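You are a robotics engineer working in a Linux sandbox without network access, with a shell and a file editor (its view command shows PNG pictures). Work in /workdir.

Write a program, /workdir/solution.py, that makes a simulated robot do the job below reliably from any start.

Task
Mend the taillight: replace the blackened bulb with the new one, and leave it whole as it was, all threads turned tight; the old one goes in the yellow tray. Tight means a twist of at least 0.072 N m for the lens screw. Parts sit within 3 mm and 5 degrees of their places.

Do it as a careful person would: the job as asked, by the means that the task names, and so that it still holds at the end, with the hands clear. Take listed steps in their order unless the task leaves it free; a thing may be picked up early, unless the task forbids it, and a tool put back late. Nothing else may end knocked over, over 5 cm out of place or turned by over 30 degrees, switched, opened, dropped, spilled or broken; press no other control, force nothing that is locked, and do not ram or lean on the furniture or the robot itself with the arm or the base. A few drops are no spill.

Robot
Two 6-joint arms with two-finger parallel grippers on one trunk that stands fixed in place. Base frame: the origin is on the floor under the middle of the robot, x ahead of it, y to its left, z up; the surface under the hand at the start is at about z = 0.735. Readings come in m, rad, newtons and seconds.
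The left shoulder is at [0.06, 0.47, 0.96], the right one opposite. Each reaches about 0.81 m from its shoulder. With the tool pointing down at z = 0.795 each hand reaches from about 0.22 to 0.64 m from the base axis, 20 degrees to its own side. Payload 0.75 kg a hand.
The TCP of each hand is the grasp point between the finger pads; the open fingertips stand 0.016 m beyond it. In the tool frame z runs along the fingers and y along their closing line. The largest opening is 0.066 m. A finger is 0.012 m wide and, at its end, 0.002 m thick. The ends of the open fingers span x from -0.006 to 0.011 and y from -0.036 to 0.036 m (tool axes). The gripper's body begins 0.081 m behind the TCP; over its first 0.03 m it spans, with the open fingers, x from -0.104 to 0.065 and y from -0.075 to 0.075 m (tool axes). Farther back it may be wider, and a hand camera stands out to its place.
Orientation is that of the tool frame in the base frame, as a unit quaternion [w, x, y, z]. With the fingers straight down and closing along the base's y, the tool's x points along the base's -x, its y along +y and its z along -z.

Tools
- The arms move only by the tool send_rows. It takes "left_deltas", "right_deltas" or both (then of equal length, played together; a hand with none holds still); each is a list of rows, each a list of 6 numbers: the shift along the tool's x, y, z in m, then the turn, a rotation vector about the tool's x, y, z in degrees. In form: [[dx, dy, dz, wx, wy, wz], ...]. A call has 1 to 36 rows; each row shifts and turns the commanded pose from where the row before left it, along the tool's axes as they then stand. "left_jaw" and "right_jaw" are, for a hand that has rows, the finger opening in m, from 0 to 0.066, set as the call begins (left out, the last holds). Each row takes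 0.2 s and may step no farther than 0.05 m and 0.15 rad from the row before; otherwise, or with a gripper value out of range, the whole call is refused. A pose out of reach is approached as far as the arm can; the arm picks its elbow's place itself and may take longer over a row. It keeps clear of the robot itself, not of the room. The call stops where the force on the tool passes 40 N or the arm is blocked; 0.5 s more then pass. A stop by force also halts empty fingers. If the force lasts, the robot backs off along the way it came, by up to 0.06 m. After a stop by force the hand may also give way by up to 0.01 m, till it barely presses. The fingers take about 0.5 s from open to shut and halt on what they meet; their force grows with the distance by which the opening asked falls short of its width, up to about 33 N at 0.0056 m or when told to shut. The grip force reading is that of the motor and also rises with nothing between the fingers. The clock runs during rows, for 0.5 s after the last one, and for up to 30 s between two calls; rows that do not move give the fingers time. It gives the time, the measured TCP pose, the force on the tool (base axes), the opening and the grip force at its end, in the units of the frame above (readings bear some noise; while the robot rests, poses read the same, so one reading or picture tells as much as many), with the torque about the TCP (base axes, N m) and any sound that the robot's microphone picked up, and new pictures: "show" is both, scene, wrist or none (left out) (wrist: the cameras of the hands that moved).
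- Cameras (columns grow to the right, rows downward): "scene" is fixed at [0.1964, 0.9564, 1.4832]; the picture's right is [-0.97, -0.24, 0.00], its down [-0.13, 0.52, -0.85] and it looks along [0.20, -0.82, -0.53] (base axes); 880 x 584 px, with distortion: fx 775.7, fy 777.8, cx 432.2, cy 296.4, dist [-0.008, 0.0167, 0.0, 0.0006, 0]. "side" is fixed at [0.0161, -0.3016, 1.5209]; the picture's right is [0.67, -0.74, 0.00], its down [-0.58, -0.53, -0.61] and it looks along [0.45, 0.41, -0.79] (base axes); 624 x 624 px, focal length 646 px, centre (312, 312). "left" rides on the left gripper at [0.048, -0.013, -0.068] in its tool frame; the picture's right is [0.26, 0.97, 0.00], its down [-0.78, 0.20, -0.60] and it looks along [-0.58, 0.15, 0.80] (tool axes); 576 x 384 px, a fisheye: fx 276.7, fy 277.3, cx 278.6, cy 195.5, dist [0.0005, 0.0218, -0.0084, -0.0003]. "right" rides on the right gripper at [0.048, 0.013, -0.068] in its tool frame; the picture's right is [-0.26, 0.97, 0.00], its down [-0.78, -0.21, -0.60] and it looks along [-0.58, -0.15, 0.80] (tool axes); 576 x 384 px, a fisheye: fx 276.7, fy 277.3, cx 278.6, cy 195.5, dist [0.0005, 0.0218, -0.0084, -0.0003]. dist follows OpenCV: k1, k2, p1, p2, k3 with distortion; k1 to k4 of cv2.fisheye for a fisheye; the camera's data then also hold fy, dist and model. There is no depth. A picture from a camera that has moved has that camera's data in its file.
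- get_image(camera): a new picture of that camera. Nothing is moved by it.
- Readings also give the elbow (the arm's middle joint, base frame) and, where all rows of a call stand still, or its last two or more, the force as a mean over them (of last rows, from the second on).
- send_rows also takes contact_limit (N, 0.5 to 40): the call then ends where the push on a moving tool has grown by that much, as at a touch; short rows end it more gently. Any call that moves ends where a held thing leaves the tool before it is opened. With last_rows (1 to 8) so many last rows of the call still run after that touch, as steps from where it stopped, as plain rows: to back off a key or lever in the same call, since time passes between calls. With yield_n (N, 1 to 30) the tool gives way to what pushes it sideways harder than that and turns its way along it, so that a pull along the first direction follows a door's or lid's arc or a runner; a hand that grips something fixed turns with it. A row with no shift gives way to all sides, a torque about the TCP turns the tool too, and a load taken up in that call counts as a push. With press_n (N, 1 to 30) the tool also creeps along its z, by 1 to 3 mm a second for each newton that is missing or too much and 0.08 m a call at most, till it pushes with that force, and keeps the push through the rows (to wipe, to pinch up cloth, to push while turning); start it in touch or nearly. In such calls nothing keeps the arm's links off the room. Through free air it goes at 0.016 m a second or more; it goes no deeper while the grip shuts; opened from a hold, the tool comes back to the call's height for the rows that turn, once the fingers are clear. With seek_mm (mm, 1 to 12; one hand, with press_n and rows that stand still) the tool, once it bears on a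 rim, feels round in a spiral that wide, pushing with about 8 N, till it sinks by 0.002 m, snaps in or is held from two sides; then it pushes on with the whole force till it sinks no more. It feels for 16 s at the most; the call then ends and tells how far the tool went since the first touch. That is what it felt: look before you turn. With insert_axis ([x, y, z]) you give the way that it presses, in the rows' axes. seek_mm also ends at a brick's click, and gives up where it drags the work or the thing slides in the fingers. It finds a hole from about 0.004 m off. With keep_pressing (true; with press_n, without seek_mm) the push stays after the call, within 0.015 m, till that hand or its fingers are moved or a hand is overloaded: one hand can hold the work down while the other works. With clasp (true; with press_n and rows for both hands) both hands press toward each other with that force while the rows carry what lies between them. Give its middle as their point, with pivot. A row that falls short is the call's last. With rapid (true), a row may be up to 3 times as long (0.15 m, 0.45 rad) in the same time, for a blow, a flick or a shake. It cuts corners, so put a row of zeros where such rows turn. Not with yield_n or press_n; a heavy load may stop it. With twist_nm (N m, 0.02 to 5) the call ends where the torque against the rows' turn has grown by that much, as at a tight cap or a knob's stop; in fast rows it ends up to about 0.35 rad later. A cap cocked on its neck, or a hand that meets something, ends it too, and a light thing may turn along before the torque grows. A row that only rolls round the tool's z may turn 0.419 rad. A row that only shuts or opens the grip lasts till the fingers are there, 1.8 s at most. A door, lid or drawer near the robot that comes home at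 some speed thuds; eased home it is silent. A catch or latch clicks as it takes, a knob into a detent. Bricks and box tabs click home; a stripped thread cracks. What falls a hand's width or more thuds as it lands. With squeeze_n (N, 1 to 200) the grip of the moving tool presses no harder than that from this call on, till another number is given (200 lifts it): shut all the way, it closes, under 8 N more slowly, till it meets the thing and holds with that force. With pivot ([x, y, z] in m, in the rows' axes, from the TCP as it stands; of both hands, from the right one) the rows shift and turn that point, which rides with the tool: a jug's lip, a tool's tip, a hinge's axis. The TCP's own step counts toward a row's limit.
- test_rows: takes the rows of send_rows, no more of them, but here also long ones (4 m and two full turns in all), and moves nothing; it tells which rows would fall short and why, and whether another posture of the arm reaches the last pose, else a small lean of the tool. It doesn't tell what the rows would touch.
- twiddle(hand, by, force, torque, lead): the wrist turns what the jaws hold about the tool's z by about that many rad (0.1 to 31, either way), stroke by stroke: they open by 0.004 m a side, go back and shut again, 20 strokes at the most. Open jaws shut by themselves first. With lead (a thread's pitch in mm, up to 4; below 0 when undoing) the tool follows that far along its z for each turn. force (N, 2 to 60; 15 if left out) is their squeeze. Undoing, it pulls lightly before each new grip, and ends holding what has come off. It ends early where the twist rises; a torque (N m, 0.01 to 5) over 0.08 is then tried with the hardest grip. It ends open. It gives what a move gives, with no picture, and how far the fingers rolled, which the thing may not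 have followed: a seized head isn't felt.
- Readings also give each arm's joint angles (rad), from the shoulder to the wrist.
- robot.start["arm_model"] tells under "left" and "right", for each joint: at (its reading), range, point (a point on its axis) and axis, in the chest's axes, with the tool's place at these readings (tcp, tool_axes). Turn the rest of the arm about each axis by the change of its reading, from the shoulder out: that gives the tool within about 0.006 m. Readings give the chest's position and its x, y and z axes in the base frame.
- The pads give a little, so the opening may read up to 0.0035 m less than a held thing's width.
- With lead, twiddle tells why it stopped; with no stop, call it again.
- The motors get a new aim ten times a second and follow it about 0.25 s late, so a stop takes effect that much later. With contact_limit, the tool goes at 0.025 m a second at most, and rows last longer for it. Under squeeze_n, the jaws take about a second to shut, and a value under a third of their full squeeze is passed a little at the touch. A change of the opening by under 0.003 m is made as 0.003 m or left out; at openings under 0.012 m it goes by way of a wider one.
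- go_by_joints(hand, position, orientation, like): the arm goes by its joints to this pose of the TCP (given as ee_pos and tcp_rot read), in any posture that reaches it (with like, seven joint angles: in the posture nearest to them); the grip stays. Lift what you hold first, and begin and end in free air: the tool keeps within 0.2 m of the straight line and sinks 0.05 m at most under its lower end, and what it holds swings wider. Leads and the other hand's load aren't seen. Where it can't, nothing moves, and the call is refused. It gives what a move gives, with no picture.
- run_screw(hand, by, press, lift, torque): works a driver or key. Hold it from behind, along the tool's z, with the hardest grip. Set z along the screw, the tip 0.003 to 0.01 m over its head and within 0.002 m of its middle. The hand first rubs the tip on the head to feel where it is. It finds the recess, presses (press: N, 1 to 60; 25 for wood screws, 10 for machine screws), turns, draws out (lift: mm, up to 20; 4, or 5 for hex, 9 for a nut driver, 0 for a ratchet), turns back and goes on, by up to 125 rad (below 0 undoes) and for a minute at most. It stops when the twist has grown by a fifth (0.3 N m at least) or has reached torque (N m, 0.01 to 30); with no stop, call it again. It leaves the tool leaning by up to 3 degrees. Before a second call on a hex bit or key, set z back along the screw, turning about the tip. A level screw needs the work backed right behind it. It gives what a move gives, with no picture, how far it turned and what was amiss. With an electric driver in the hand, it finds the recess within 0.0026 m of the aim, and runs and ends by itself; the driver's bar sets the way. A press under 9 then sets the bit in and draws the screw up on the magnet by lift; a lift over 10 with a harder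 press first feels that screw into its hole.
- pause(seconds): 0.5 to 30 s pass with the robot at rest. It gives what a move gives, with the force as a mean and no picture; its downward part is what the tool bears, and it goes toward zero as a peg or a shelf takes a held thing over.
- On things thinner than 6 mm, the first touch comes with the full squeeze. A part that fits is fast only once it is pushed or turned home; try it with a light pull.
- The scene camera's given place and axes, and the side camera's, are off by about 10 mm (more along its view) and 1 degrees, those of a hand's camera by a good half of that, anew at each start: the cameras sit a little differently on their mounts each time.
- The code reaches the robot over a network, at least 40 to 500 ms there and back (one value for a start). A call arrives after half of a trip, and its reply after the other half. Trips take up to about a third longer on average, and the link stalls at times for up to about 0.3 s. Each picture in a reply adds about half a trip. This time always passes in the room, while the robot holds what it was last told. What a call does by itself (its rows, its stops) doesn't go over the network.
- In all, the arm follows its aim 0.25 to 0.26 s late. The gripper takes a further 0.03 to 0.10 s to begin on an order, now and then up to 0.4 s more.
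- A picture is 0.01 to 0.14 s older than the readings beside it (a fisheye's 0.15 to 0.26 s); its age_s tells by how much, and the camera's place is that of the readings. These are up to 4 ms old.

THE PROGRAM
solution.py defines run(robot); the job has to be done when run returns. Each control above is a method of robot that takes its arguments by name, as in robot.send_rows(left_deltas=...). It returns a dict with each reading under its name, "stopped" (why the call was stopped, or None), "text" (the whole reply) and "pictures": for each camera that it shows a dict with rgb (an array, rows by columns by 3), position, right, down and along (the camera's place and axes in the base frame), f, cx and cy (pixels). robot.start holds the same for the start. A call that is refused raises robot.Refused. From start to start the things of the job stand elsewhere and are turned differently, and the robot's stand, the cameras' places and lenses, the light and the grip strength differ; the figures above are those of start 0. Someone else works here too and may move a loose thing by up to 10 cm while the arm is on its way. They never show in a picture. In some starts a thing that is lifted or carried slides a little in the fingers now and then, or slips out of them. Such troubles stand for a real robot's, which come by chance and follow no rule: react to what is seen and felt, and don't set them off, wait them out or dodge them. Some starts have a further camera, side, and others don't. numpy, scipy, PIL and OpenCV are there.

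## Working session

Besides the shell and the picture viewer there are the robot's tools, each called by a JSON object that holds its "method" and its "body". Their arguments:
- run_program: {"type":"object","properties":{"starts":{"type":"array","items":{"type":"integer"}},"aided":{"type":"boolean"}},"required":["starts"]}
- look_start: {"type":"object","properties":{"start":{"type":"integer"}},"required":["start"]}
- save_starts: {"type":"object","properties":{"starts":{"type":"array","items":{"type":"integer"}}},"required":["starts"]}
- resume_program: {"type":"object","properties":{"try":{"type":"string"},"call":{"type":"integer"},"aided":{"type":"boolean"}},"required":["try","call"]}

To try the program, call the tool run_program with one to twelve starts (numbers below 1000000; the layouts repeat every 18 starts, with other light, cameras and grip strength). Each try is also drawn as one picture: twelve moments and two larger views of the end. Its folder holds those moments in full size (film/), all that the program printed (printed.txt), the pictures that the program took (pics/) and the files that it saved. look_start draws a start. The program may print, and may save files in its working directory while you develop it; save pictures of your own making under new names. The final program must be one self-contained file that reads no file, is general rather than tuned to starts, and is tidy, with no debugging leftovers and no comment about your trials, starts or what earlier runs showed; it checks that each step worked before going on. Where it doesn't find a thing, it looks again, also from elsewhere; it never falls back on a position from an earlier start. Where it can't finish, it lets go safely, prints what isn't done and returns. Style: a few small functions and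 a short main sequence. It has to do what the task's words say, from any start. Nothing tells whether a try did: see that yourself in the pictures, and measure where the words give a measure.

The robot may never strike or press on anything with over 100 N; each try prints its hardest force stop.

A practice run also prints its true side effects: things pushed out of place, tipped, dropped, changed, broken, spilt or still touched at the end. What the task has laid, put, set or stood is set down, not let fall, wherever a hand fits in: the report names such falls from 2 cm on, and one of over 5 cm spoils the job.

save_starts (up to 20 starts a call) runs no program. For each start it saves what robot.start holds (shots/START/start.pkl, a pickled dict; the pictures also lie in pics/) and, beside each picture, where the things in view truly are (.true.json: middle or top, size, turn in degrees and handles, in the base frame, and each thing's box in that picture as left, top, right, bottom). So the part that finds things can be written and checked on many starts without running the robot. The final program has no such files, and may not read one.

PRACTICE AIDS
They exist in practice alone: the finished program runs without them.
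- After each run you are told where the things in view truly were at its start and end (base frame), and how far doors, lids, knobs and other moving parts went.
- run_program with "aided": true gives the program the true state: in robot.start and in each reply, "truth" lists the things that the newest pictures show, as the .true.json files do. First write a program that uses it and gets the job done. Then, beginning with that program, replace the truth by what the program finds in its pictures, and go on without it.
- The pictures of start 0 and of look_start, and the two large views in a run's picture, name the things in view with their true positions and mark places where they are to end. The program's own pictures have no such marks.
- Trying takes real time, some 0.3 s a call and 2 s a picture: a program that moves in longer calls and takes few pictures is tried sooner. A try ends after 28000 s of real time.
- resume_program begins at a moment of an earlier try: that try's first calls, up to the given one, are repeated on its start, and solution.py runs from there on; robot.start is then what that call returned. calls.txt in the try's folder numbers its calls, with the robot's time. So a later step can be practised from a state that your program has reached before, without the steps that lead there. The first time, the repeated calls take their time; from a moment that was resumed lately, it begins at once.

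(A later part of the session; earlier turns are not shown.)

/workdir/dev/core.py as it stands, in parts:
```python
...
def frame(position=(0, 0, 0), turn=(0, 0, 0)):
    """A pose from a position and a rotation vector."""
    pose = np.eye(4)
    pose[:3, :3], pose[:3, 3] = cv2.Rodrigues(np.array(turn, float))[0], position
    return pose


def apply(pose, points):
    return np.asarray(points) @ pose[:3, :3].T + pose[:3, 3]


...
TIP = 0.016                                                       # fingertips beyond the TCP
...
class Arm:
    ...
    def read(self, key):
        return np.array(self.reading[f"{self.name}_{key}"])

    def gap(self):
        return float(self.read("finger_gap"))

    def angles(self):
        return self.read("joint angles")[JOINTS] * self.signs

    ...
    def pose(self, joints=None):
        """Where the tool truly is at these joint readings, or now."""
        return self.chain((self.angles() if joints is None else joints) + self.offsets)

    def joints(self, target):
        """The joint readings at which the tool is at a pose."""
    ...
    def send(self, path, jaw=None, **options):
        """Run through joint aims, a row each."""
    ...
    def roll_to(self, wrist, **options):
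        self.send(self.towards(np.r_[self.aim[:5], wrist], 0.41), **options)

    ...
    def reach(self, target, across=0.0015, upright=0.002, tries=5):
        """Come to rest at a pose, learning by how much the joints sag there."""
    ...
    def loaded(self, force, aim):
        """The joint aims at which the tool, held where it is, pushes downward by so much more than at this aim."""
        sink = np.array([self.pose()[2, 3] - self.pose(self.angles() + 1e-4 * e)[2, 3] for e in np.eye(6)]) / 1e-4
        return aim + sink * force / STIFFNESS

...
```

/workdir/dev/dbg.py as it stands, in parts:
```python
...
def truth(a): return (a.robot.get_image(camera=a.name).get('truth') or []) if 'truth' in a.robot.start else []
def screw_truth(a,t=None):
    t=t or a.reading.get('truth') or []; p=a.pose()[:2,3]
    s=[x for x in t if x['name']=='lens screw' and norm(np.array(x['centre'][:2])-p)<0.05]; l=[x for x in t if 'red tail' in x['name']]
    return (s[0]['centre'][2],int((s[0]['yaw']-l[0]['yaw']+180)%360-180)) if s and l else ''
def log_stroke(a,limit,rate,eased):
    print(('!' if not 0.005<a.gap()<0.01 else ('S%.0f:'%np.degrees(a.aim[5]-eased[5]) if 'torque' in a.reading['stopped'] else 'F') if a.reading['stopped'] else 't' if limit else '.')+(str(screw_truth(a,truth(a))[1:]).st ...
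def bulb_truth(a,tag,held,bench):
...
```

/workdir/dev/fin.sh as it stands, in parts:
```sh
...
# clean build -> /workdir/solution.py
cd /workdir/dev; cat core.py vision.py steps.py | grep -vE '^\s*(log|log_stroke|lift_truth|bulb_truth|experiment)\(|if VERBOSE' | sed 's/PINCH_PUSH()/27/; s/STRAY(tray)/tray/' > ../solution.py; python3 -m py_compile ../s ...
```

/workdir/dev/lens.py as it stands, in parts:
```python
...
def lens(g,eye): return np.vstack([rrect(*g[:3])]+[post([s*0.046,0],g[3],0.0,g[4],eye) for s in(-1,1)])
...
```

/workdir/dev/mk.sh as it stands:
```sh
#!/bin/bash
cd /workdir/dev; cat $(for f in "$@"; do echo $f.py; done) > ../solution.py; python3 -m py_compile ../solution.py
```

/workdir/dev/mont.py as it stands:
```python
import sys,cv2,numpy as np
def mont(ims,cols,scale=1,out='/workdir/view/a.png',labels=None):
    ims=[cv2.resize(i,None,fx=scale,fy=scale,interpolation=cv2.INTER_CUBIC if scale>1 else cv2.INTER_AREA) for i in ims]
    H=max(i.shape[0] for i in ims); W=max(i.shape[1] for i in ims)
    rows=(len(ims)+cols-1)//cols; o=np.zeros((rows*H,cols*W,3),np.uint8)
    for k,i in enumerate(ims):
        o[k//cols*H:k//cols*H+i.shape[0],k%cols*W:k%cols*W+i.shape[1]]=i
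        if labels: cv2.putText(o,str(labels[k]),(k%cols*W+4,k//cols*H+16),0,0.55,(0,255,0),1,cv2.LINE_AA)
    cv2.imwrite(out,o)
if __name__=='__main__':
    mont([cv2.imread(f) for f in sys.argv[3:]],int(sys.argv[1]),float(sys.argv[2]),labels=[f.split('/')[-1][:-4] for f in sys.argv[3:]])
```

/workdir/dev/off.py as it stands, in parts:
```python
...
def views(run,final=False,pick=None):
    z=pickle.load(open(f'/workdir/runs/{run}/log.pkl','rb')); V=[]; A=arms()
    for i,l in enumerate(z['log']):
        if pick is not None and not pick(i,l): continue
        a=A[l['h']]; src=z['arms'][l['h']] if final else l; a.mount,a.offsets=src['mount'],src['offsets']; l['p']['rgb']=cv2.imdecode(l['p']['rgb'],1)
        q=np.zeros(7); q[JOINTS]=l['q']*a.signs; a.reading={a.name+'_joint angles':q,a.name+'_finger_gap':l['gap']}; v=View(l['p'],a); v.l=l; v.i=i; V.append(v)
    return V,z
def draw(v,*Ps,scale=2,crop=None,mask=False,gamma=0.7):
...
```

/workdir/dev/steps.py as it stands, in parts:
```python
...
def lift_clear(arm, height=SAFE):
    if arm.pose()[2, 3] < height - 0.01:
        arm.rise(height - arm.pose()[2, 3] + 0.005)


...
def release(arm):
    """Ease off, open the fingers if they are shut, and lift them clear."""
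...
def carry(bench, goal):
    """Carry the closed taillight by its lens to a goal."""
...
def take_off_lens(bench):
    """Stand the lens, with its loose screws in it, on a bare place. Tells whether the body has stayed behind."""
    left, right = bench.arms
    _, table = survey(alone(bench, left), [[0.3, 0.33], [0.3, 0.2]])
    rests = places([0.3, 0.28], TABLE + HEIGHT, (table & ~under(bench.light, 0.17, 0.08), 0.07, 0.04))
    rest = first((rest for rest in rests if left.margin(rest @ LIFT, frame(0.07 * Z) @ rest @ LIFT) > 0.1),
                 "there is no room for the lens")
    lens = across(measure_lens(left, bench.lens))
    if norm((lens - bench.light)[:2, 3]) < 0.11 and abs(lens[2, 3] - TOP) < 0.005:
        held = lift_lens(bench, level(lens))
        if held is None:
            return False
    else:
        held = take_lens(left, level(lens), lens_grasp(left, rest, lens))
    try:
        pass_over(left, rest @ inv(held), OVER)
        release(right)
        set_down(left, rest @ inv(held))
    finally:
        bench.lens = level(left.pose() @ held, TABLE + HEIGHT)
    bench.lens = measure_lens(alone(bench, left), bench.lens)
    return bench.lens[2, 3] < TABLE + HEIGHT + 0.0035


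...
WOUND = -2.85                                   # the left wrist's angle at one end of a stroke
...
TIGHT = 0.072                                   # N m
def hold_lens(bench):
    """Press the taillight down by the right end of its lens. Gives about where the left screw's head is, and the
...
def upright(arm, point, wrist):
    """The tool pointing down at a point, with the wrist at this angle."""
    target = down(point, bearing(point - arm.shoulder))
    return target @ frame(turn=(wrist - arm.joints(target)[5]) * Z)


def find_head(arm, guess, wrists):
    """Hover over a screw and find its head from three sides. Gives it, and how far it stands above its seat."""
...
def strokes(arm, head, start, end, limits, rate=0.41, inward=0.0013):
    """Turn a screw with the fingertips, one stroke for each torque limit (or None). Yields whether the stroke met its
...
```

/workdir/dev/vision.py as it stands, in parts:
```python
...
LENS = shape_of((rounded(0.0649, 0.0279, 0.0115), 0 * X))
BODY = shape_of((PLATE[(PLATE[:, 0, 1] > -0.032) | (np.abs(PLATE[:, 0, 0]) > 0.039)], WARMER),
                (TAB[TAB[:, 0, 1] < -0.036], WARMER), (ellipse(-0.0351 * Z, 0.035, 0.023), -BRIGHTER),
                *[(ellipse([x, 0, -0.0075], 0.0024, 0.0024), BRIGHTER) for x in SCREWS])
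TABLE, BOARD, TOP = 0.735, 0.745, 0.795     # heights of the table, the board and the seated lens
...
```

View /workdir/view/a.png

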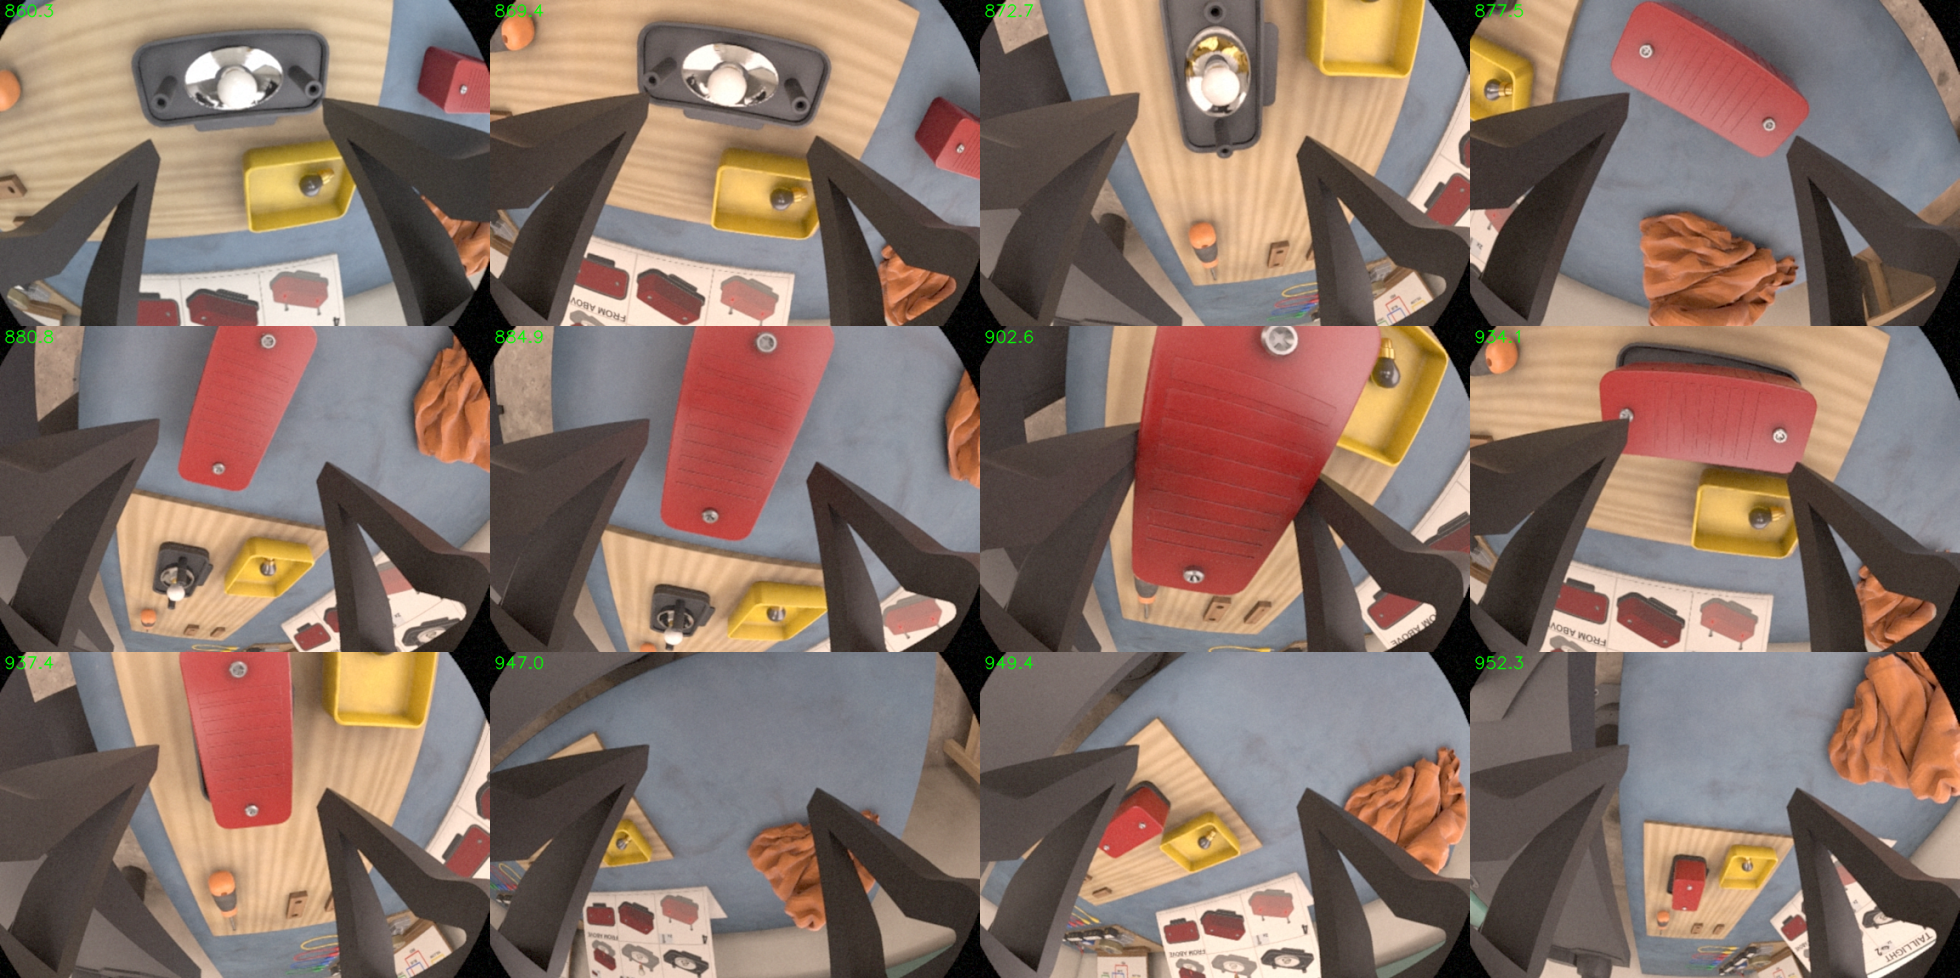

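```bash
cd /workdir/dev; cat > a2.py <<'E'
exec(open('off.py').read())
V,z=views('055_start120',pick=lambda i,l:i in(86,87,91,92,93,98,99))
body=V[3].l['light']; print(body)
ims=[]
for v in V:
    if v.i==91: ims.append(draw(v,scale=1.5)[:,150:750]); continue
    ims.append(draw(v,apply(body,BODY[0][:,0]),apply(body,LENS[0][:,0]) if v.i>90 else body[:3,3],scale=2.5,crop=(apply(body,-0.02*Z),(640,600))))
mont([ims[k] for k in (0,1,2,3,4,5)],3)
E
python3 a2.py
```

```text
[[ 0.0068 -1.      0.      0.333 ]
 [ 1.      0.0068  0.      0.0273]
 [ 0.      0.      1.      0.795 ]
 [ 0.      0.      0.      1.    ]]
```

View /workdir/view/a.png

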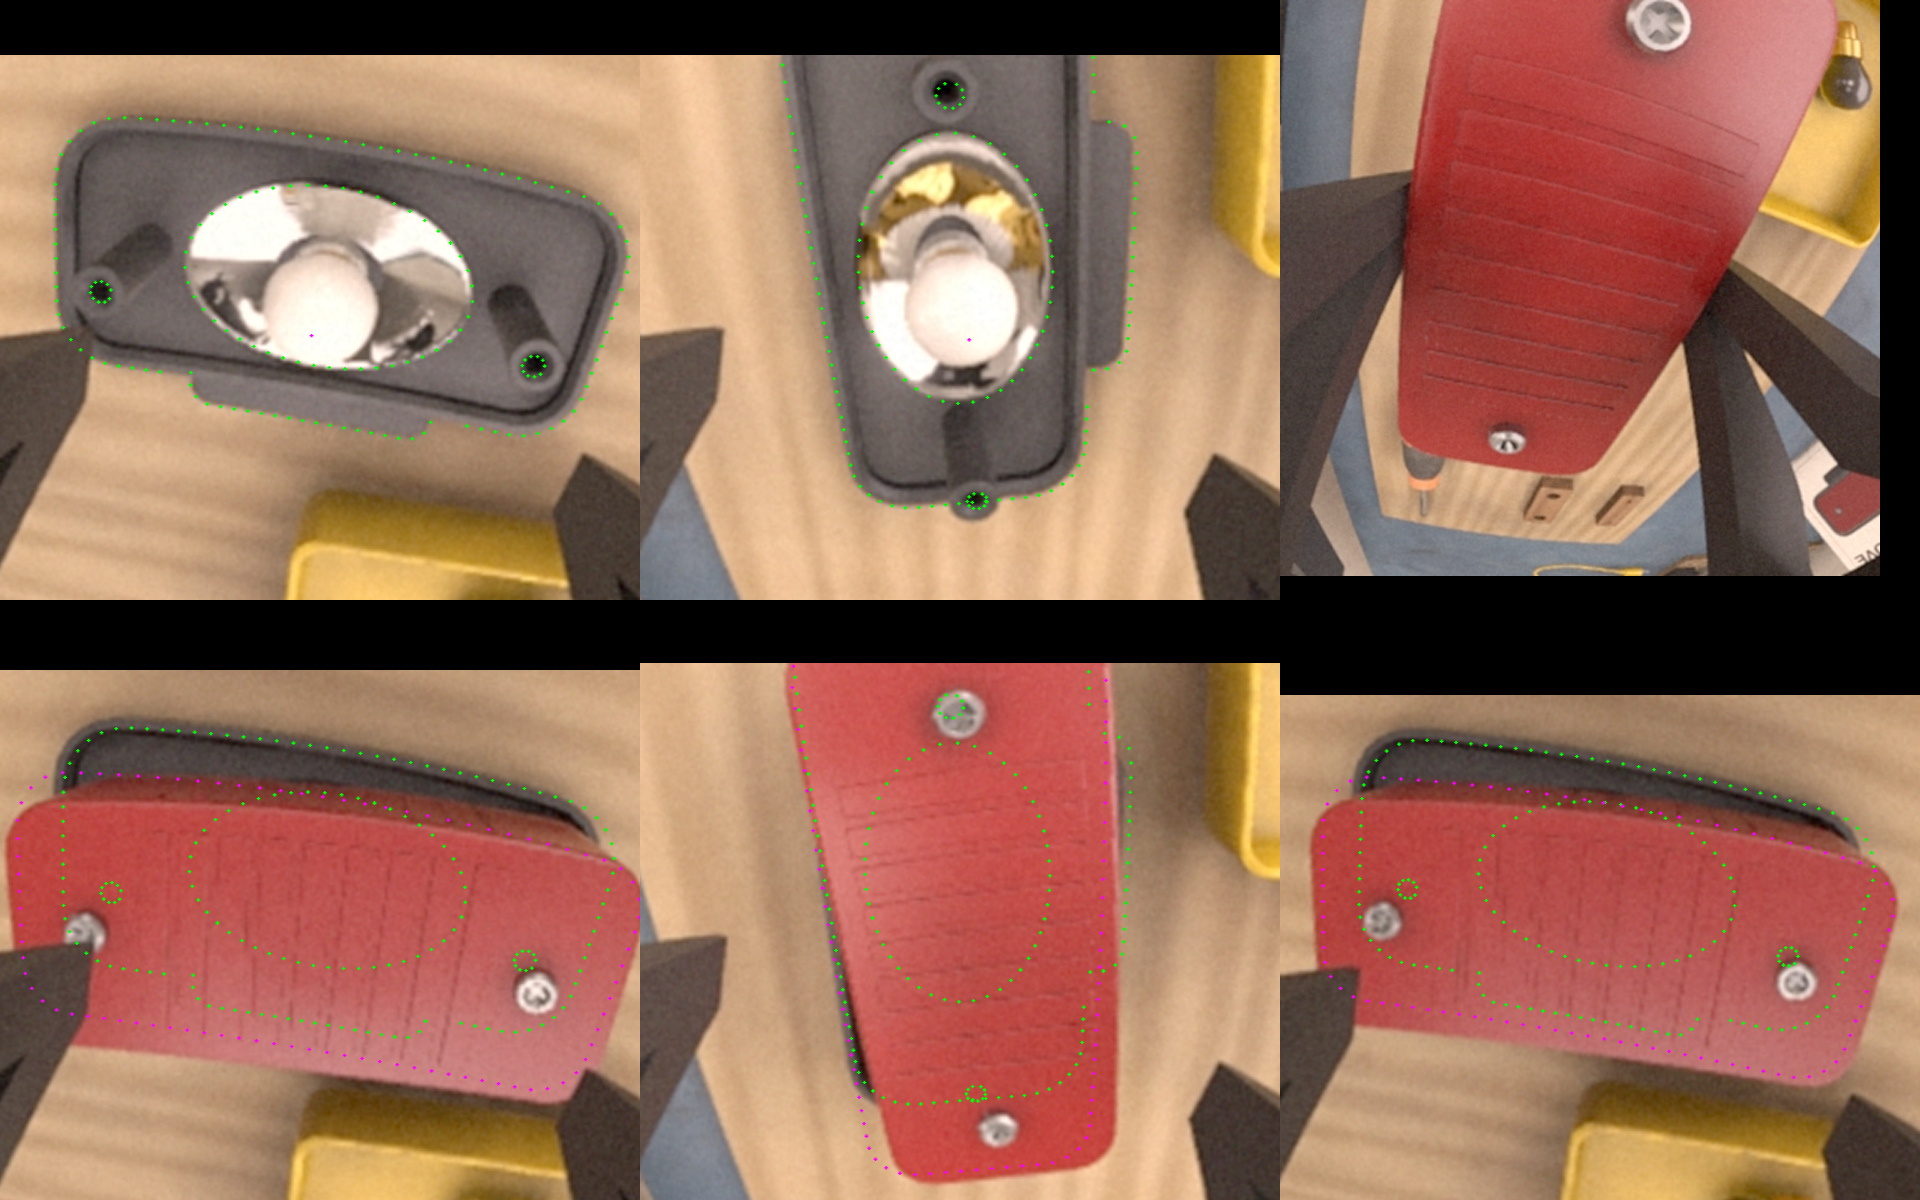

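```bash
cd /workdir/dev; python3 - <<'E'
s=open('steps.py').read()
a="if norm((lens - bench.light)[:2, 3]) < 0.11 and abs(lens[2, 3] - TOP) < 0.005:"
assert a in s
s=s.replace(a,"if norm((lens - bench.light)[:2, 3]) < 0.11 and lens[2, 3] > TOP - 0.005:")
open('steps.py','w').write(s)
s=open('dbg.py').read()
a="+(str(screw_truth(a,truth(a))[1:]).strip('(,)')+' ' if rate<0.2 else ''),end='')"
assert a in s
s=s.replace(a,"+('<%d,%d>'%(a.read('moment')[2]*1e3,(a.aim[5]-a.angles()[5])*1e4) if limit or rate<0.2 else '')"+a)
open('dbg.py','w').write(s)
E
cat > t15.py <<'E'

def curve(bench):
    (left,right),(head,wrists)=bench.arms,hold_lens(bench)
    head,risen=find_head(left,head,wrists)
    print('undo',end=' '); list(strokes(left,head,WOUND+2.2,WOUND,[None],0.15)); release(left); print()
    head,risen=find_head(left,head,wrists)
    arm=left; start=WOUND
    target=upright(arm,np.r_[head[:2],TOP+TIP],start)@frame(-0.0013*X)
    arm.roll_to(start,jaw=0.018); arm.reach(frame(0.004*Z)@target,0.001,0.002,6)
    lifted,pressed,eased=(arm.loaded(f,arm.joints(target)+arm.sag) for f in(-3.5,8,2))
    arm.send([pressed]*2); arm.send([pressed]*2+[eased],0,squeeze_n=200)
    print('gap',arm.gap(),'grip',arm.read('grip_force'),'z',arm.pose()[2,3]-TOP-TIP)
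    for k in range(1,19):
        q=eased+np.eye(6)[5]*0.17*k; arm.send([(arm.aim+q)/2,q,q,q])
        print('%d:%s<%d,%d>'%(k*9.74,screw_truth(arm,truth(arm))[1:],arm.read('moment')[2]*1e3,(arm.aim[5]-arm.angles()[5])*1e4),end=' ')
    print('gap',arm.gap()); release(left)
    for r in range(2):
        head,risen=find_head(left,head,wrists)
        list(strokes(left,head,WOUND,WOUND+1,[None,TIGHT]*3,0.1,0.003)); release(left); print()
    lift_clear(left); release(right)
JOB=[('a',get_ready),('b',lambda b:carry(b,b.spot)),('c',curve)]
E
./mk.sh core vision steps dbg t15
```

```text
(no output)
```

{"method": "run_program", "body": {"starts": [120,119,116,117], "aided": true}}

```text
start 120: the program ran to its end; ended at 394 s after 267 calls; force stops 0; side effects: none; picture: runs/056_start120/film.png
truly, at the start (base frame, m): taillight body middle [0.318, -0.045, 0.767], turned -105.0 degrees; red tail lens middle [0.324, -0.047, 0.773], turned -105.0 degrees; new bulb middle [0.496, -0.201, 0.754], turned 125.0 degrees; lens screw middle [0.337, -0.002, 0.787], turned -105.0 degrees; lens screw middle [0.312, -0.091, 0.787], turned -105.0 degrees; yellow tray top [0.44, 0.087, 0.749], turned -89.0 degrees; orange cross screwdriver middle [0.294, -0.255, 0.76], turned -89.0 degrees; taillight parts board middle [0.382, -0.114, 0.746], turned -89.0 degrees; yellow tray middle [0.44, 0.087, 0.76], turned -89.0 degrees
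truly, at the end (base frame, m): taillight body middle [0.313, 0.033, 0.767], turned -91.0 degrees; red tail lens middle [0.32, 0.033, 0.773], turned -91.0 degrees; new bulb middle [0.496, -0.201, 0.754], turned 125.0 degrees; lens screw middle [0.32, 0.079, 0.787], turned 164.0 degrees; lens screw middle [0.319, -0.013, 0.787], turned -91.0 degrees; yellow tray top [0.44, 0.087, 0.749], turned -89.0 degrees; orange cross screwdriver middle [0.294, -0.255, 0.76], turned -89.0 degrees; taillight parts board middle [0.382, -0.114, 0.746], turned -89.0 degrees; orange work shirt middle [0.589, 0.445, 0.781], its own corners (two of the hem, then the upper outer ends) [[0.549, 0.485, 0.737], [0.483, 0.41, 0.737], [0.605, 0.385, 0.736], [0.513, 0.551, 0.736]], the middle of its top edge [0.59, 0.447, 0.737], 12% lying open; yellow patch lead middle [0.514, -0.565, 0.737]; yellow tray middle [0.44, 0.087, 0.76], turned -89.0 degrees
== get_ready 0.0
calibrate left 0.8892 [-5.6114 -0.4416  5.4897] [ 0.      0.14   -0.0973 -0.7902 -1.1998 -1.5672] [0.4845 0.4091 0.602  0.2958 0.3665 0.4797 0.7688] [ 0.3261 -0.0492] -104.6163
calibrate right 0.95 [-5.1868 -1.9771  7.8029] [-0.     -0.1907  0.3259 -2.2642 -1.7244 -1.9505] [0.8622 0.3873 0.527  0.5347 0.2716 0.8403 0.2312] [ 0.3347 -0.0526] -105.9925
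align [0.2065 0.9044]
spot [0.329 0.026] -90.0
== carry 113.3
lens left 0.9416 [ 0.3274 -0.048   0.7927] -104.3744 [0.8482 0.5952]
pre left 0.9714 [ 0.5351 -0.024   0.8166] -0.0196
take left 0.0553
set [0.1525 1.4475 1.2953] 0.0553
lens left 0.8344 [0.3302 0.0274 0.7927] -89.9698 [0.0136 0.5645]
lens right 0.8903 [0.3304 0.0276 0.7933] -90.7093 [0.0952 0.4047]
pre right 0.8523 [ 0.0469 -0.3405 -2.0509] -0.0198
take right 0.0551
head [ 0.0696  0.2722 -2.4106] 0.3452 [0.6254 0.6823 0.3953] (0.787, 0)
undo .<-20,-109>125 
head [-1.3755 -0.1352 -1.5271] 0.1851 [0.6546 0.7105 0.3742] (0.787, 125)
gap 0.0078 grip 33.3 z -0.001291710112209174
9:(116,)<60,102> 19:(106,)<70,82> 29:(97,)<0,122> 38:(87,)<90,52> 48:(77,)<50,42> 58:(68,)<-10,92> 68:(58,)<30,42> 77:(48,)<40,52> 87:(39,)<10,52> 97:(29,)<10,62> 107:(19,)<60,22> 116:(9,)<10,82> 126:(-1,)<100,32> 136:(-5,)<120,112> 146:(-9,)<120,82> 155:(-12,)<60,52> 165:(-12,)<70,42> 175:(-12,)<200,212> gap 0.0077
head [-4.4167  1.2438 -2.3013] 0.2958 [0.6596 0.7233 0.353 ] (0.787, -12)
.<140,204>-18 S24:<-60,0>-20 !<-10,64>-20 
head [-0.0432  0.2074 -1.3983] 0.0899 [0.6269 0.6919 0.3946] (0.787, -20)
.<100,164>-57 t<70,94>-78 .<70,134>-85 t<130,134>-97 .<150,94>-103 S18:<-50,0>-105

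start 119: the program ran to its end; ended at 357 s after 262 calls; force stops 0; side effects: none; picture: runs/056_start119/film.png
truly, at the start (base frame, m): taillight body middle [0.358, -0.022, 0.767], turned -68.0 degrees; red tail lens middle [0.364, -0.02, 0.773], turned -68.0 degrees; new bulb middle [0.265, -0.055, 0.754], turned -92.0 degrees; lens screw middle [0.347, 0.023, 0.787], turned -68.0 degrees; lens screw middle [0.381, -0.063, 0.787], turned -68.0 degrees; yellow tray top [0.39, 0.152, 0.749], turned -93.0 degrees; yellow tray middle [0.39, 0.152, 0.76], turned -93.0 degrees; orange cross screwdriver middle [0.224, -0.181, 0.76], turned -93.0 degrees; taillight parts board middle [0.321, -0.045, 0.746], turned -93.0 degrees
truly, at the end (base frame, m): taillight body middle [0.334, -0.004, 0.767], turned -80.0 degrees; red tail lens middle [0.34, -0.002, 0.773], turned -80.0 degrees; new bulb middle [0.265, -0.055, 0.754], turned -92.0 degrees; lens screw middle [0.332, 0.043, 0.787], turned 156.0 degrees; lens screw middle [0.348, -0.048, 0.787], turned -80.0 degrees; yellow tray top [0.39, 0.152, 0.749], turned -93.0 degrees; orange cross screwdriver middle [0.224, -0.181, 0.76], turned -93.0 degrees; yellow tray middle [0.39, 0.152, 0.76], turned -93.0 degrees; orange work shirt middle [0.539, 0.445, 0.781], its own corners (two of the hem, then the upper outer ends) [[0.499, 0.485, 0.737], [0.433, 0.41, 0.737], [0.555, 0.385, 0.736], [0.463, 0.551, 0.736]], the middle of its top edge [0.54, 0.447, 0.737], 12% lying open; yellow patch lead middle [0.464, -0.565, 0.737]; taillight parts board middle [0.321, -0.045, 0.746], turned -93.0 degrees
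== get_ready 0.0
calibrate left 0.8865 [ 0.7686 -3.5748  1.3983] [-0.     -0.0602  0.2652  0.5697 -0.8004  1.5315] [0.4807 0.5174 1.2585 0.6641 0.546  0.9509 0.2566] [ 0.3669 -0.0179] -68.0375
calibrate right 0.9649 [ 2.9079 -3.7482  7.3262] [-0.     -0.0274  0.2799 -0.6168 -0.2131 -4.3266] [0.7687 1.471  0.4676 0.8984 0.3677 0.6132 0.4812] [ 0.3641 -0.0202] -67.566
align [-0.3638  0.0438]
spot [ 0.338 -0.01 ] -78.5408
== carry 108.1
lens left 0.6478 [ 0.3635 -0.0197  0.794 ] -68.5774 [-0.7375  0.5926]
pre left 0.8947 [ 0.563  -0.4225  1.5631] 0.057
take left 0.0554
set [-0.3893  0.1386  1.3541] 0.0554
lens left 0.7673 [ 0.3379 -0.0075  0.7944] -78.3202 [-0.1294  0.4527]
lens right 0.7546 [ 0.3374 -0.0087  0.794 ] -77.5061 [0.211  0.0092]
pre right 0.8977 [ 0.5766  0.0438 -0.4923] -0.6011
take right 0.0551
head [-0.1875  1.6143 -0.6827] 0.2368 [0.4569 0.6239 0.4127] (0.787, 0)
undo .<-70,-137>125 
head [ 0.6114 -0.32    0.2444] 0.1159 [0.4737 0.6405 0.436 ] (0.787, 125)
gap 0.0078 grip 30.3 z 0.0008876143982021883
9:(116,)<-20,37> 19:(106,)<-10,57> 29:(96,)<40,77> 38:(86,)<20,37> 48:(77,)<100,77> 58:(67,)<50,107> 68:(57,)<70,167> 77:(47,)<50,117> 87:(37,)<70,127> 97:(28,)<50,117> 107:(18,)<90,117> 116:(8,)<60,127> 126:(-1,)<90,137> 136:(-10,)<110,127> 146:(-13,)<100,97> 155:(-14,)<120,107> 165:(-14,)<980,1067> 175:(-14,)<1530,1687> gap 0.0078
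head [ 3.2542  4.7649 -0.2724] 0.3341 [0.437  0.5786 0.4853] (0.787, -15)
.<140,178>-20 S15:<-100,0>-21 .<90,258>-22 !<60,138>-22 
head [-1.1228 -1.7242  0.6453] 0.3312 [0.4873 0.6791 0.4203] (0.787, -22)
.<140,158>-67 S2:<-70,0>-66 .<120,208>-108 S4:<-50,0>-110 .<70,128>-117 t<110,158>-125

start 116: the program ran to its end; ended at 462 s after 286 calls; force stops 0; side effects: none; picture: runs/056_start116/film.png
truly, at the start (base frame, m): taillight body middle [0.405, -0.033, 0.767], turned -70.0 degrees; red tail lens middle [0.411, -0.03, 0.773], turned -70.0 degrees; new bulb middle [0.449, -0.236, 0.754], turned 162.0 degrees; lens screw middle [0.395, 0.013, 0.787], turned -70.0 degrees; lens screw middle [0.427, -0.073, 0.787], turned -70.0 degrees; yellow tray top [0.43, 0.142, 0.749], turned -86.0 degrees; orange cross screwdriver middle [0.301, -0.207, 0.76], turned -86.0 degrees; yellow tray middle [0.43, 0.142, 0.76], turned -86.0 degrees; taillight parts board middle [0.382, -0.062, 0.746], turned -86.0 degrees; taillight leaflet middle [0.707, -0.113, 0.868], turned -85.0 degrees
truly, at the end (base frame, m): taillight body middle [0.316, 0.062, 0.767], turned -91.0 degrees; red tail lens middle [0.323, 0.062, 0.773], turned -91.0 degrees; new bulb middle [0.449, -0.236, 0.754], turned 162.0 degrees; lens screw middle [0.323, 0.108, 0.787], turned -129.0 degrees; lens screw middle [0.322, 0.016, 0.787], turned -90.0 degrees; yellow tray top [0.43, 0.142, 0.749], turned -86.0 degrees; orange cross screwdriver middle [0.301, -0.207, 0.76], turned -86.0 degrees; yellow tray middle [0.43, 0.142, 0.76], turned -86.0 degrees; orange work shirt middle [0.589, 0.445, 0.781], its own corners (two of the hem, then the upper outer ends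) [[0.549, 0.485, 0.737], [0.483, 0.41, 0.737], [0.605, 0.385, 0.736], [0.513, 0.551, 0.736]], the middle of its top edge [0.59, 0.447, 0.737], 12% lying open; yellow patch lead middle [0.514, -0.565, 0.737]; taillight parts board middle [0.382, -0.062, 0.746], turned -86.0 degrees
== get_ready 0.0
calibrate left 0.8821 [ 0.9188 -2.6271  4.2879] [-0.     -0.2821  0.1533 -0.9409  0.9012  0.1268] [0.6503 0.6499 1.1309 0.6955 0.8372 1.1745 0.829  0.5951] [ 0.4057 -0.0327] -70.4752
calibrate right 0.9851 [-3.8722 -0.9968  5.1567] [-0.     -0.0348 -0.0311  1.0972  1.2229 -2.1066] [0.4854 0.6316 0.5689 0.1998 0.2313 0.3953 0.1044] [ 0.4041 -0.0272] -69.3479
align [ 0.3276 -0.5792]
spot [0.32  0.053] -90.0
== carry 130.3
lens right 0.7736 [ 0.4085 -0.0308  0.7935] -70.0275 [-0.3841  0.1195]
pre right 0.8451 [ 0.0081 -0.8702  0.0126] -0.0804
take right 0.0553
set [-0.2806 -0.1213 -1.8101] 0.0553
lens left 0.8917 [0.3203 0.0572 0.7944] -89.6954 [-0.5071  0.0802]
lens right 0.8968 [0.3208 0.0564 0.7938] -89.504 [0.4281 0.0578]
pre right 0.8636 [ 0.2769  0.9802 -1.7101] -0.0812
take right 0.0551
head [-0.0003 -0.976   0.1991] 0.1508 [0.5576 0.6959 0.3664] (0.787, 1)
undo .<60,-67>126 
head [ 0.4156 -0.796   0.3588] 0.1723 [0.5488 0.6763 0.3794] (0.787, 126)
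gap 0.0078 grip 32.5 z 0.0008753621940277428
9:(117,)<60,138> 19:(108,)<80,128> 29:(98,)<80,148> 38:(88,)<50,128> 48:(78,)<60,118> 58:(69,)<60,108> 68:(59,)<50,108> 77:(49,)<50,98> 87:(39,)<70,68> 97:(29,)<60,48> 107:(19,)<70,108> 116:(9,)<70,58> 126:(0,)<120,118> 136:(-8,)<50,68> 146:(-14,)<50,78> 155:(-19,)<90,108> 165:(-20,)<60,78> 175:(-20,)<180,208> gap 0.0079
head [-0.3144  0.4514  0.4036] 0.3516 [0.5522 0.6666 0.3714] (0.787, -19)
.<160,123>-22 S30:<10,0>-24 .<160,223>-27 S5:<-50,0>-27 .<90,193>-29 S3:<-90,0>-29 
head [-0.0377  0.8393  0.6136] 0.1821 [0.5393 0.6512 0.3998] (0.787, -28)
.<80,78>-30 S35:<-60,0>-31 .<100,248>-32 t<120,248>-34 .<80,218>-36 t<70,148>-38

start 117: the program ran to its end; ended at 431 s after 277 calls; force stops 0; side effects: none; picture: runs/056_start117/film.png
truly, at the start (base frame, m): taillight body middle [0.395, -0.048, 0.767], turned -87.0 degrees; red tail lens middle [0.402, -0.047, 0.773], turned -87.0 degrees; new bulb middle [0.444, -0.183, 0.754], turned -88.0 degrees; lens screw middle [0.399, -0.002, 0.787], turned -87.0 degrees; lens screw middle [0.404, -0.093, 0.787], turned -87.0 degrees; yellow tray top [0.39, 0.113, 0.749], turned -90.0 degrees; yellow tray middle [0.39, 0.113, 0.76], turned -90.0 degrees; orange cross screwdriver middle [0.237, -0.226, 0.76], turned -90.0 degrees; taillight parts board middle [0.329, -0.087, 0.746], turned -90.0 degrees; taillight leaflet middle [0.68, -0.001, 0.868], turned -90.0 degrees; orange work shirt middle [0.539, 0.445, 0.781], its own corners (two of the hem, then the upper outer ends) [[0.499, 0.485, 0.737], [0.433, 0.41, 0.737], [0.555, 0.385, 0.736], [0.463, 0.551, 0.736]], the middle of its top edge [0.54, 0.447, 0.737], 12% lying open
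truly, at the end (base frame, m): taillight body middle [0.299, -0.031, 0.767], turned -93.0 degrees; red tail lens middle [0.306, -0.032, 0.773], turned -93.0 degrees; new bulb middle [0.444, -0.183, 0.754], turned -88.0 degrees; lens screw middle [0.308, 0.014, 0.787], turned -124.0 degrees; lens screw middle [0.303, -0.078, 0.787], turned -93.0 degrees; yellow tray top [0.39, 0.113, 0.749], turned -90.0 degrees; orange cross screwdriver middle [0.237, -0.226, 0.76], turned -90.0 degrees; orange work shirt middle [0.539, 0.445, 0.781], its own corners (two of the hem, then the upper outer ends) [[0.499, 0.485, 0.737], [0.433, 0.41, 0.737], [0.555, 0.385, 0.736], [0.463, 0.551, 0.736]], the middle of its top edge [0.54, 0.447, 0.737], 12% lying open; taillight parts board middle [0.329, -0.087, 0.746], turned -90.0 degrees; yellow tray middle [0.39, 0.113, 0.76], turned -90.0 degrees; yellow patch lead middle [0.464, -0.565, 0.737]
== get_ready 0.0
calibrate left 0.9226 [ 0.976  -1.1152  0.2617] [ 0.     -0.3382  0.0838 -4.9577 -0.8138  0.0775] [0.699  0.7117 0.6585 1.0967 0.5858 0.5466 0.4111 0.4381] [ 0.39   -0.0617] -87.7683
calibrate right 0.973 [-5.8508 -0.9169  9.3244] [ 0.     -0.0142 -0.0578  1.3534  0.0511 -0.2437] [0.6663 0.6163 0.2762 0.8536 0.8497 0.6804 0.5842] [ 0.3984 -0.0437] -84.7305
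align [ 1.8433 -1.1554]
spot [ 0.311 -0.037] -90.0
== carry 124.9
lens right 0.8535 [ 0.4071 -0.0504  0.7941] -85.741 [-1.5884  0.226 ]
pre right 0.8696 [-0.6484  0.7127 -0.3088] 0.405
take right 0.0554
set [-0.175  -0.4109 -1.6025] 0.0554
lens left 0.8217 [ 0.3092 -0.0391  0.7939] -90.2673 [0.2514 0.4242]
lens right 0.7597 [ 0.3105 -0.0381  0.7943] -90.3286 [-0.6017  0.3178]
pre right 0.8523 [ 0.4922 -0.1965 -0.7715] -0.9729
take right 0.0554
head [-0.3428 -0.3352 -1.1067] 0.2541 [0.6291 0.649  0.4547] (0.787, 0)
undo .<-90,-75>125 
head [ 0.2687 -0.4621 -0.169 ] 0.5465 [0.6112 0.6202 0.4631] (0.787, 125)
gap 0.0079 grip 30.5 z -0.00042993355582852943
9:(115,)<30,10> 19:(106,)<30,50> 29:(96,)<10,60> 38:(86,)<40,50> 48:(77,)<50,120> 58:(67,)<50,30> 68:(57,)<120,120> 77:(47,)<50,60> 87:(38,)<40,80> 97:(28,)<90,70> 107:(18,)<20,40> 116:(9,)<70,100> 126:(-1,)<130,110> 136:(-9,)<90,60> 146:(-12,)<50,50> 155:(-14,)<110,110> 165:(-15,)<100,120> 175:(-16,)<960,1110> gap 0.0079
head [ 0.571  0.689 -1.106] 0.1735 [0.6288 0.6106 0.4859] (0.787, -16)
.<80,104>-21 S4:<-70,0>-18 .<40,154>-25 S25:<-20,0>-26 .<40,174>-27 S32:<0,0>-28 
head [-0.5201  0.5861 -0.8699] 0.35 [0.6259 0.6223 0.4474] (0.787, -28)
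.<100,86>-29 S4:<-50,0>-29 .<90,226>-30 S20:<-90,0>-30 .<50,226>-32 S8:<-100,0>-31
```

```bash
cd /workdir/runs; for d in 050_*; do echo "## $d"; grep -vE '^(calibrate|align|spot|lens|pre|take|set|==)' $d/printed.txt | cut -c1-420; done
```

```text
## 050_start100
head [1.6032 0.633  0.0503] 0.0683 [0.6899 0.6545 0.4442]
y0 0.0 D 150.0346292943151
fast -93 -106 -113 -118 25 -22 -27 -28 G 33.3
twist 30 0.02:10S 0.04:8S 0.06:-15S 0.072:-22S 0.085:-28S 0.1:-34 G 33.2
slow 25 -23 -25 -26 -27 G 33.0
light 35 -23 -26 -28 -29 G 32.9
## 050_start101
head [ 1.9398 -0.3304 -1.3234] 0.1596 [0.6256 0.7355 0.4223]
y0 0.0 D 148.90842529223337
fast -100 -116 -121 -126 -67 -100 -111 -116 G 32.9
twist -74 0.02:-75S 0.04:-108S 0.06:-122S 0.072:-141 0.085:-149S 0.1:-149stopped in row 31 (left hand): the held thing le! G 32.7
slow -148! -148! -151 -154 -157 G 33.2
light -164! -165! -167 -170 -172 G 33.0
## 050_start102
head [ 1.5434  0.8289 -1.0402] 0.1688 [0.591  0.6054 0.4693]
y0 0.0 D 152.1696879660228
fast -93 -102stopped in row 6 (left hand): the held thing lef! -111stopped in row 7 (left hand): the held thing lef! -111! -111! -111! -110! -111! G 25.2
twist -110stopped in row 3 (left hand): the held thing lef! 0.02:-109! 0.04:-109! 0.06:-109! 0.072:-113S 0.085:-117S 0.1:-137 G 32.6
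slow -136stopped in row 5 (left hand): the held thing lef! -139 -144 -148 -151 G 33.3
light -161stopped in row 7 (left hand): the held thing lef! -160stopped in row 5 (left hand): the held thing lef! -162 -165 -168 G 33.1
## 050_start103
head [ 3.1382  1.3279 -0.7879] 0.4481 [0.5932 0.685  0.4818]
y0 0.0 D 159.12802261545494
fast -99 -122stopped in row 7 (left hand): the held thing lef! -124 -129 -128! -131 -131stopped in row 6 (left hand): the held thing lef! -132stopped in row 7 (left hand): the held thing lef! G 33.0
twist -127 0.02:-127S 0.04:-129S 0.06:-128S 0.072:-128S 0.085:-129S 0.1:-135S G 33.0
slow -133! -134! -138 -143 -146 G 33.2
light -145! -144! -143! -143! -143! G 26.3
## 050_start104
head [ 1.2302  0.6308 -1.1479] 0.3643 [0.5837 0.6781 0.3843]
y0 0.0 D 156.8118463009545
fast -95 -116stopped in row 7 (left hand): the held thing lef! -120 -126 -11 -100 -103stopped in row 7 (left hand): the held thing lef! -103! G 22.6
twist -103! 0.02:-103! 0.04:-103! 0.06:-103! 0.072:-103! 0.085:-103! 0.1:-128 G 29.1
slow -128! -128! -128! -128! -128! G 23.1
light -126! -126! -126! -126! -125! G 22.5
## 050_start106
head [-0.4204 -0.3468 -0.1966] 0.4681 [0.6674 0.5998 0.4205]
y0 0.0 D 153.97377785848576
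fast -93 -107 -124 -128 -124stopped in row 7 (left hand): the held thing lef! -129 -134 -135 G 33.1
twist -127 0.02:-127S 0.04:-126S 0.06:-134S 0.072:-156S 0.085:179 0.1:163 G 32.8
slow 165stopped in row 4 (left hand): the held thing lef! 166! 162 160 158 G 32.5
light 156! 156! 157! 158! 158! G 25.8
## 050_start107
head [ 2.5842  1.5479 -1.037 ] 0.2947 [0.5229 0.6256 0.5245]
y0 0.0 D 151.99946805368953
fast -28 -30stopped in row 7 (left hand): the held thing lef! -34! -34 -34stopped in row 7 (left hand): the held thing lef! -109 -128 -133 G 32.3
twist -55 0.02:-61S 0.04:-62S 0.06:-72S 0.072:-83S 0.085:-127 0.1:-159 G 33.0
slow -158stopped in row 4 (left hand): the held thing lef! -157! -162 -166 -171 G 33.4
light -162stopped in row 3 (left hand): the held thing lef! -165 -167 -170 -174 G 33.0
## 050_start108
head [ 0.9047  1.1901 -1.3199] 0.231 [0.6186 0.6669 0.4966]
y0 0.0 D 152.19521749234107
fast -94 -125 -133 -140 -138stopped in row 5 (left hand): the held thing lef! -142 -146 -150 G 33.0
twist -145 0.02:-142S 0.04:-140S 0.06:-140S 0.072:-145S 0.085:-148S 0.1:-156S G 33.2
slow -155stopped in row 4 (left hand): the held thing lef! -154! -158 -161 -165 G 33.7
light -179! -179! 178 177! 176! G 32.3
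```

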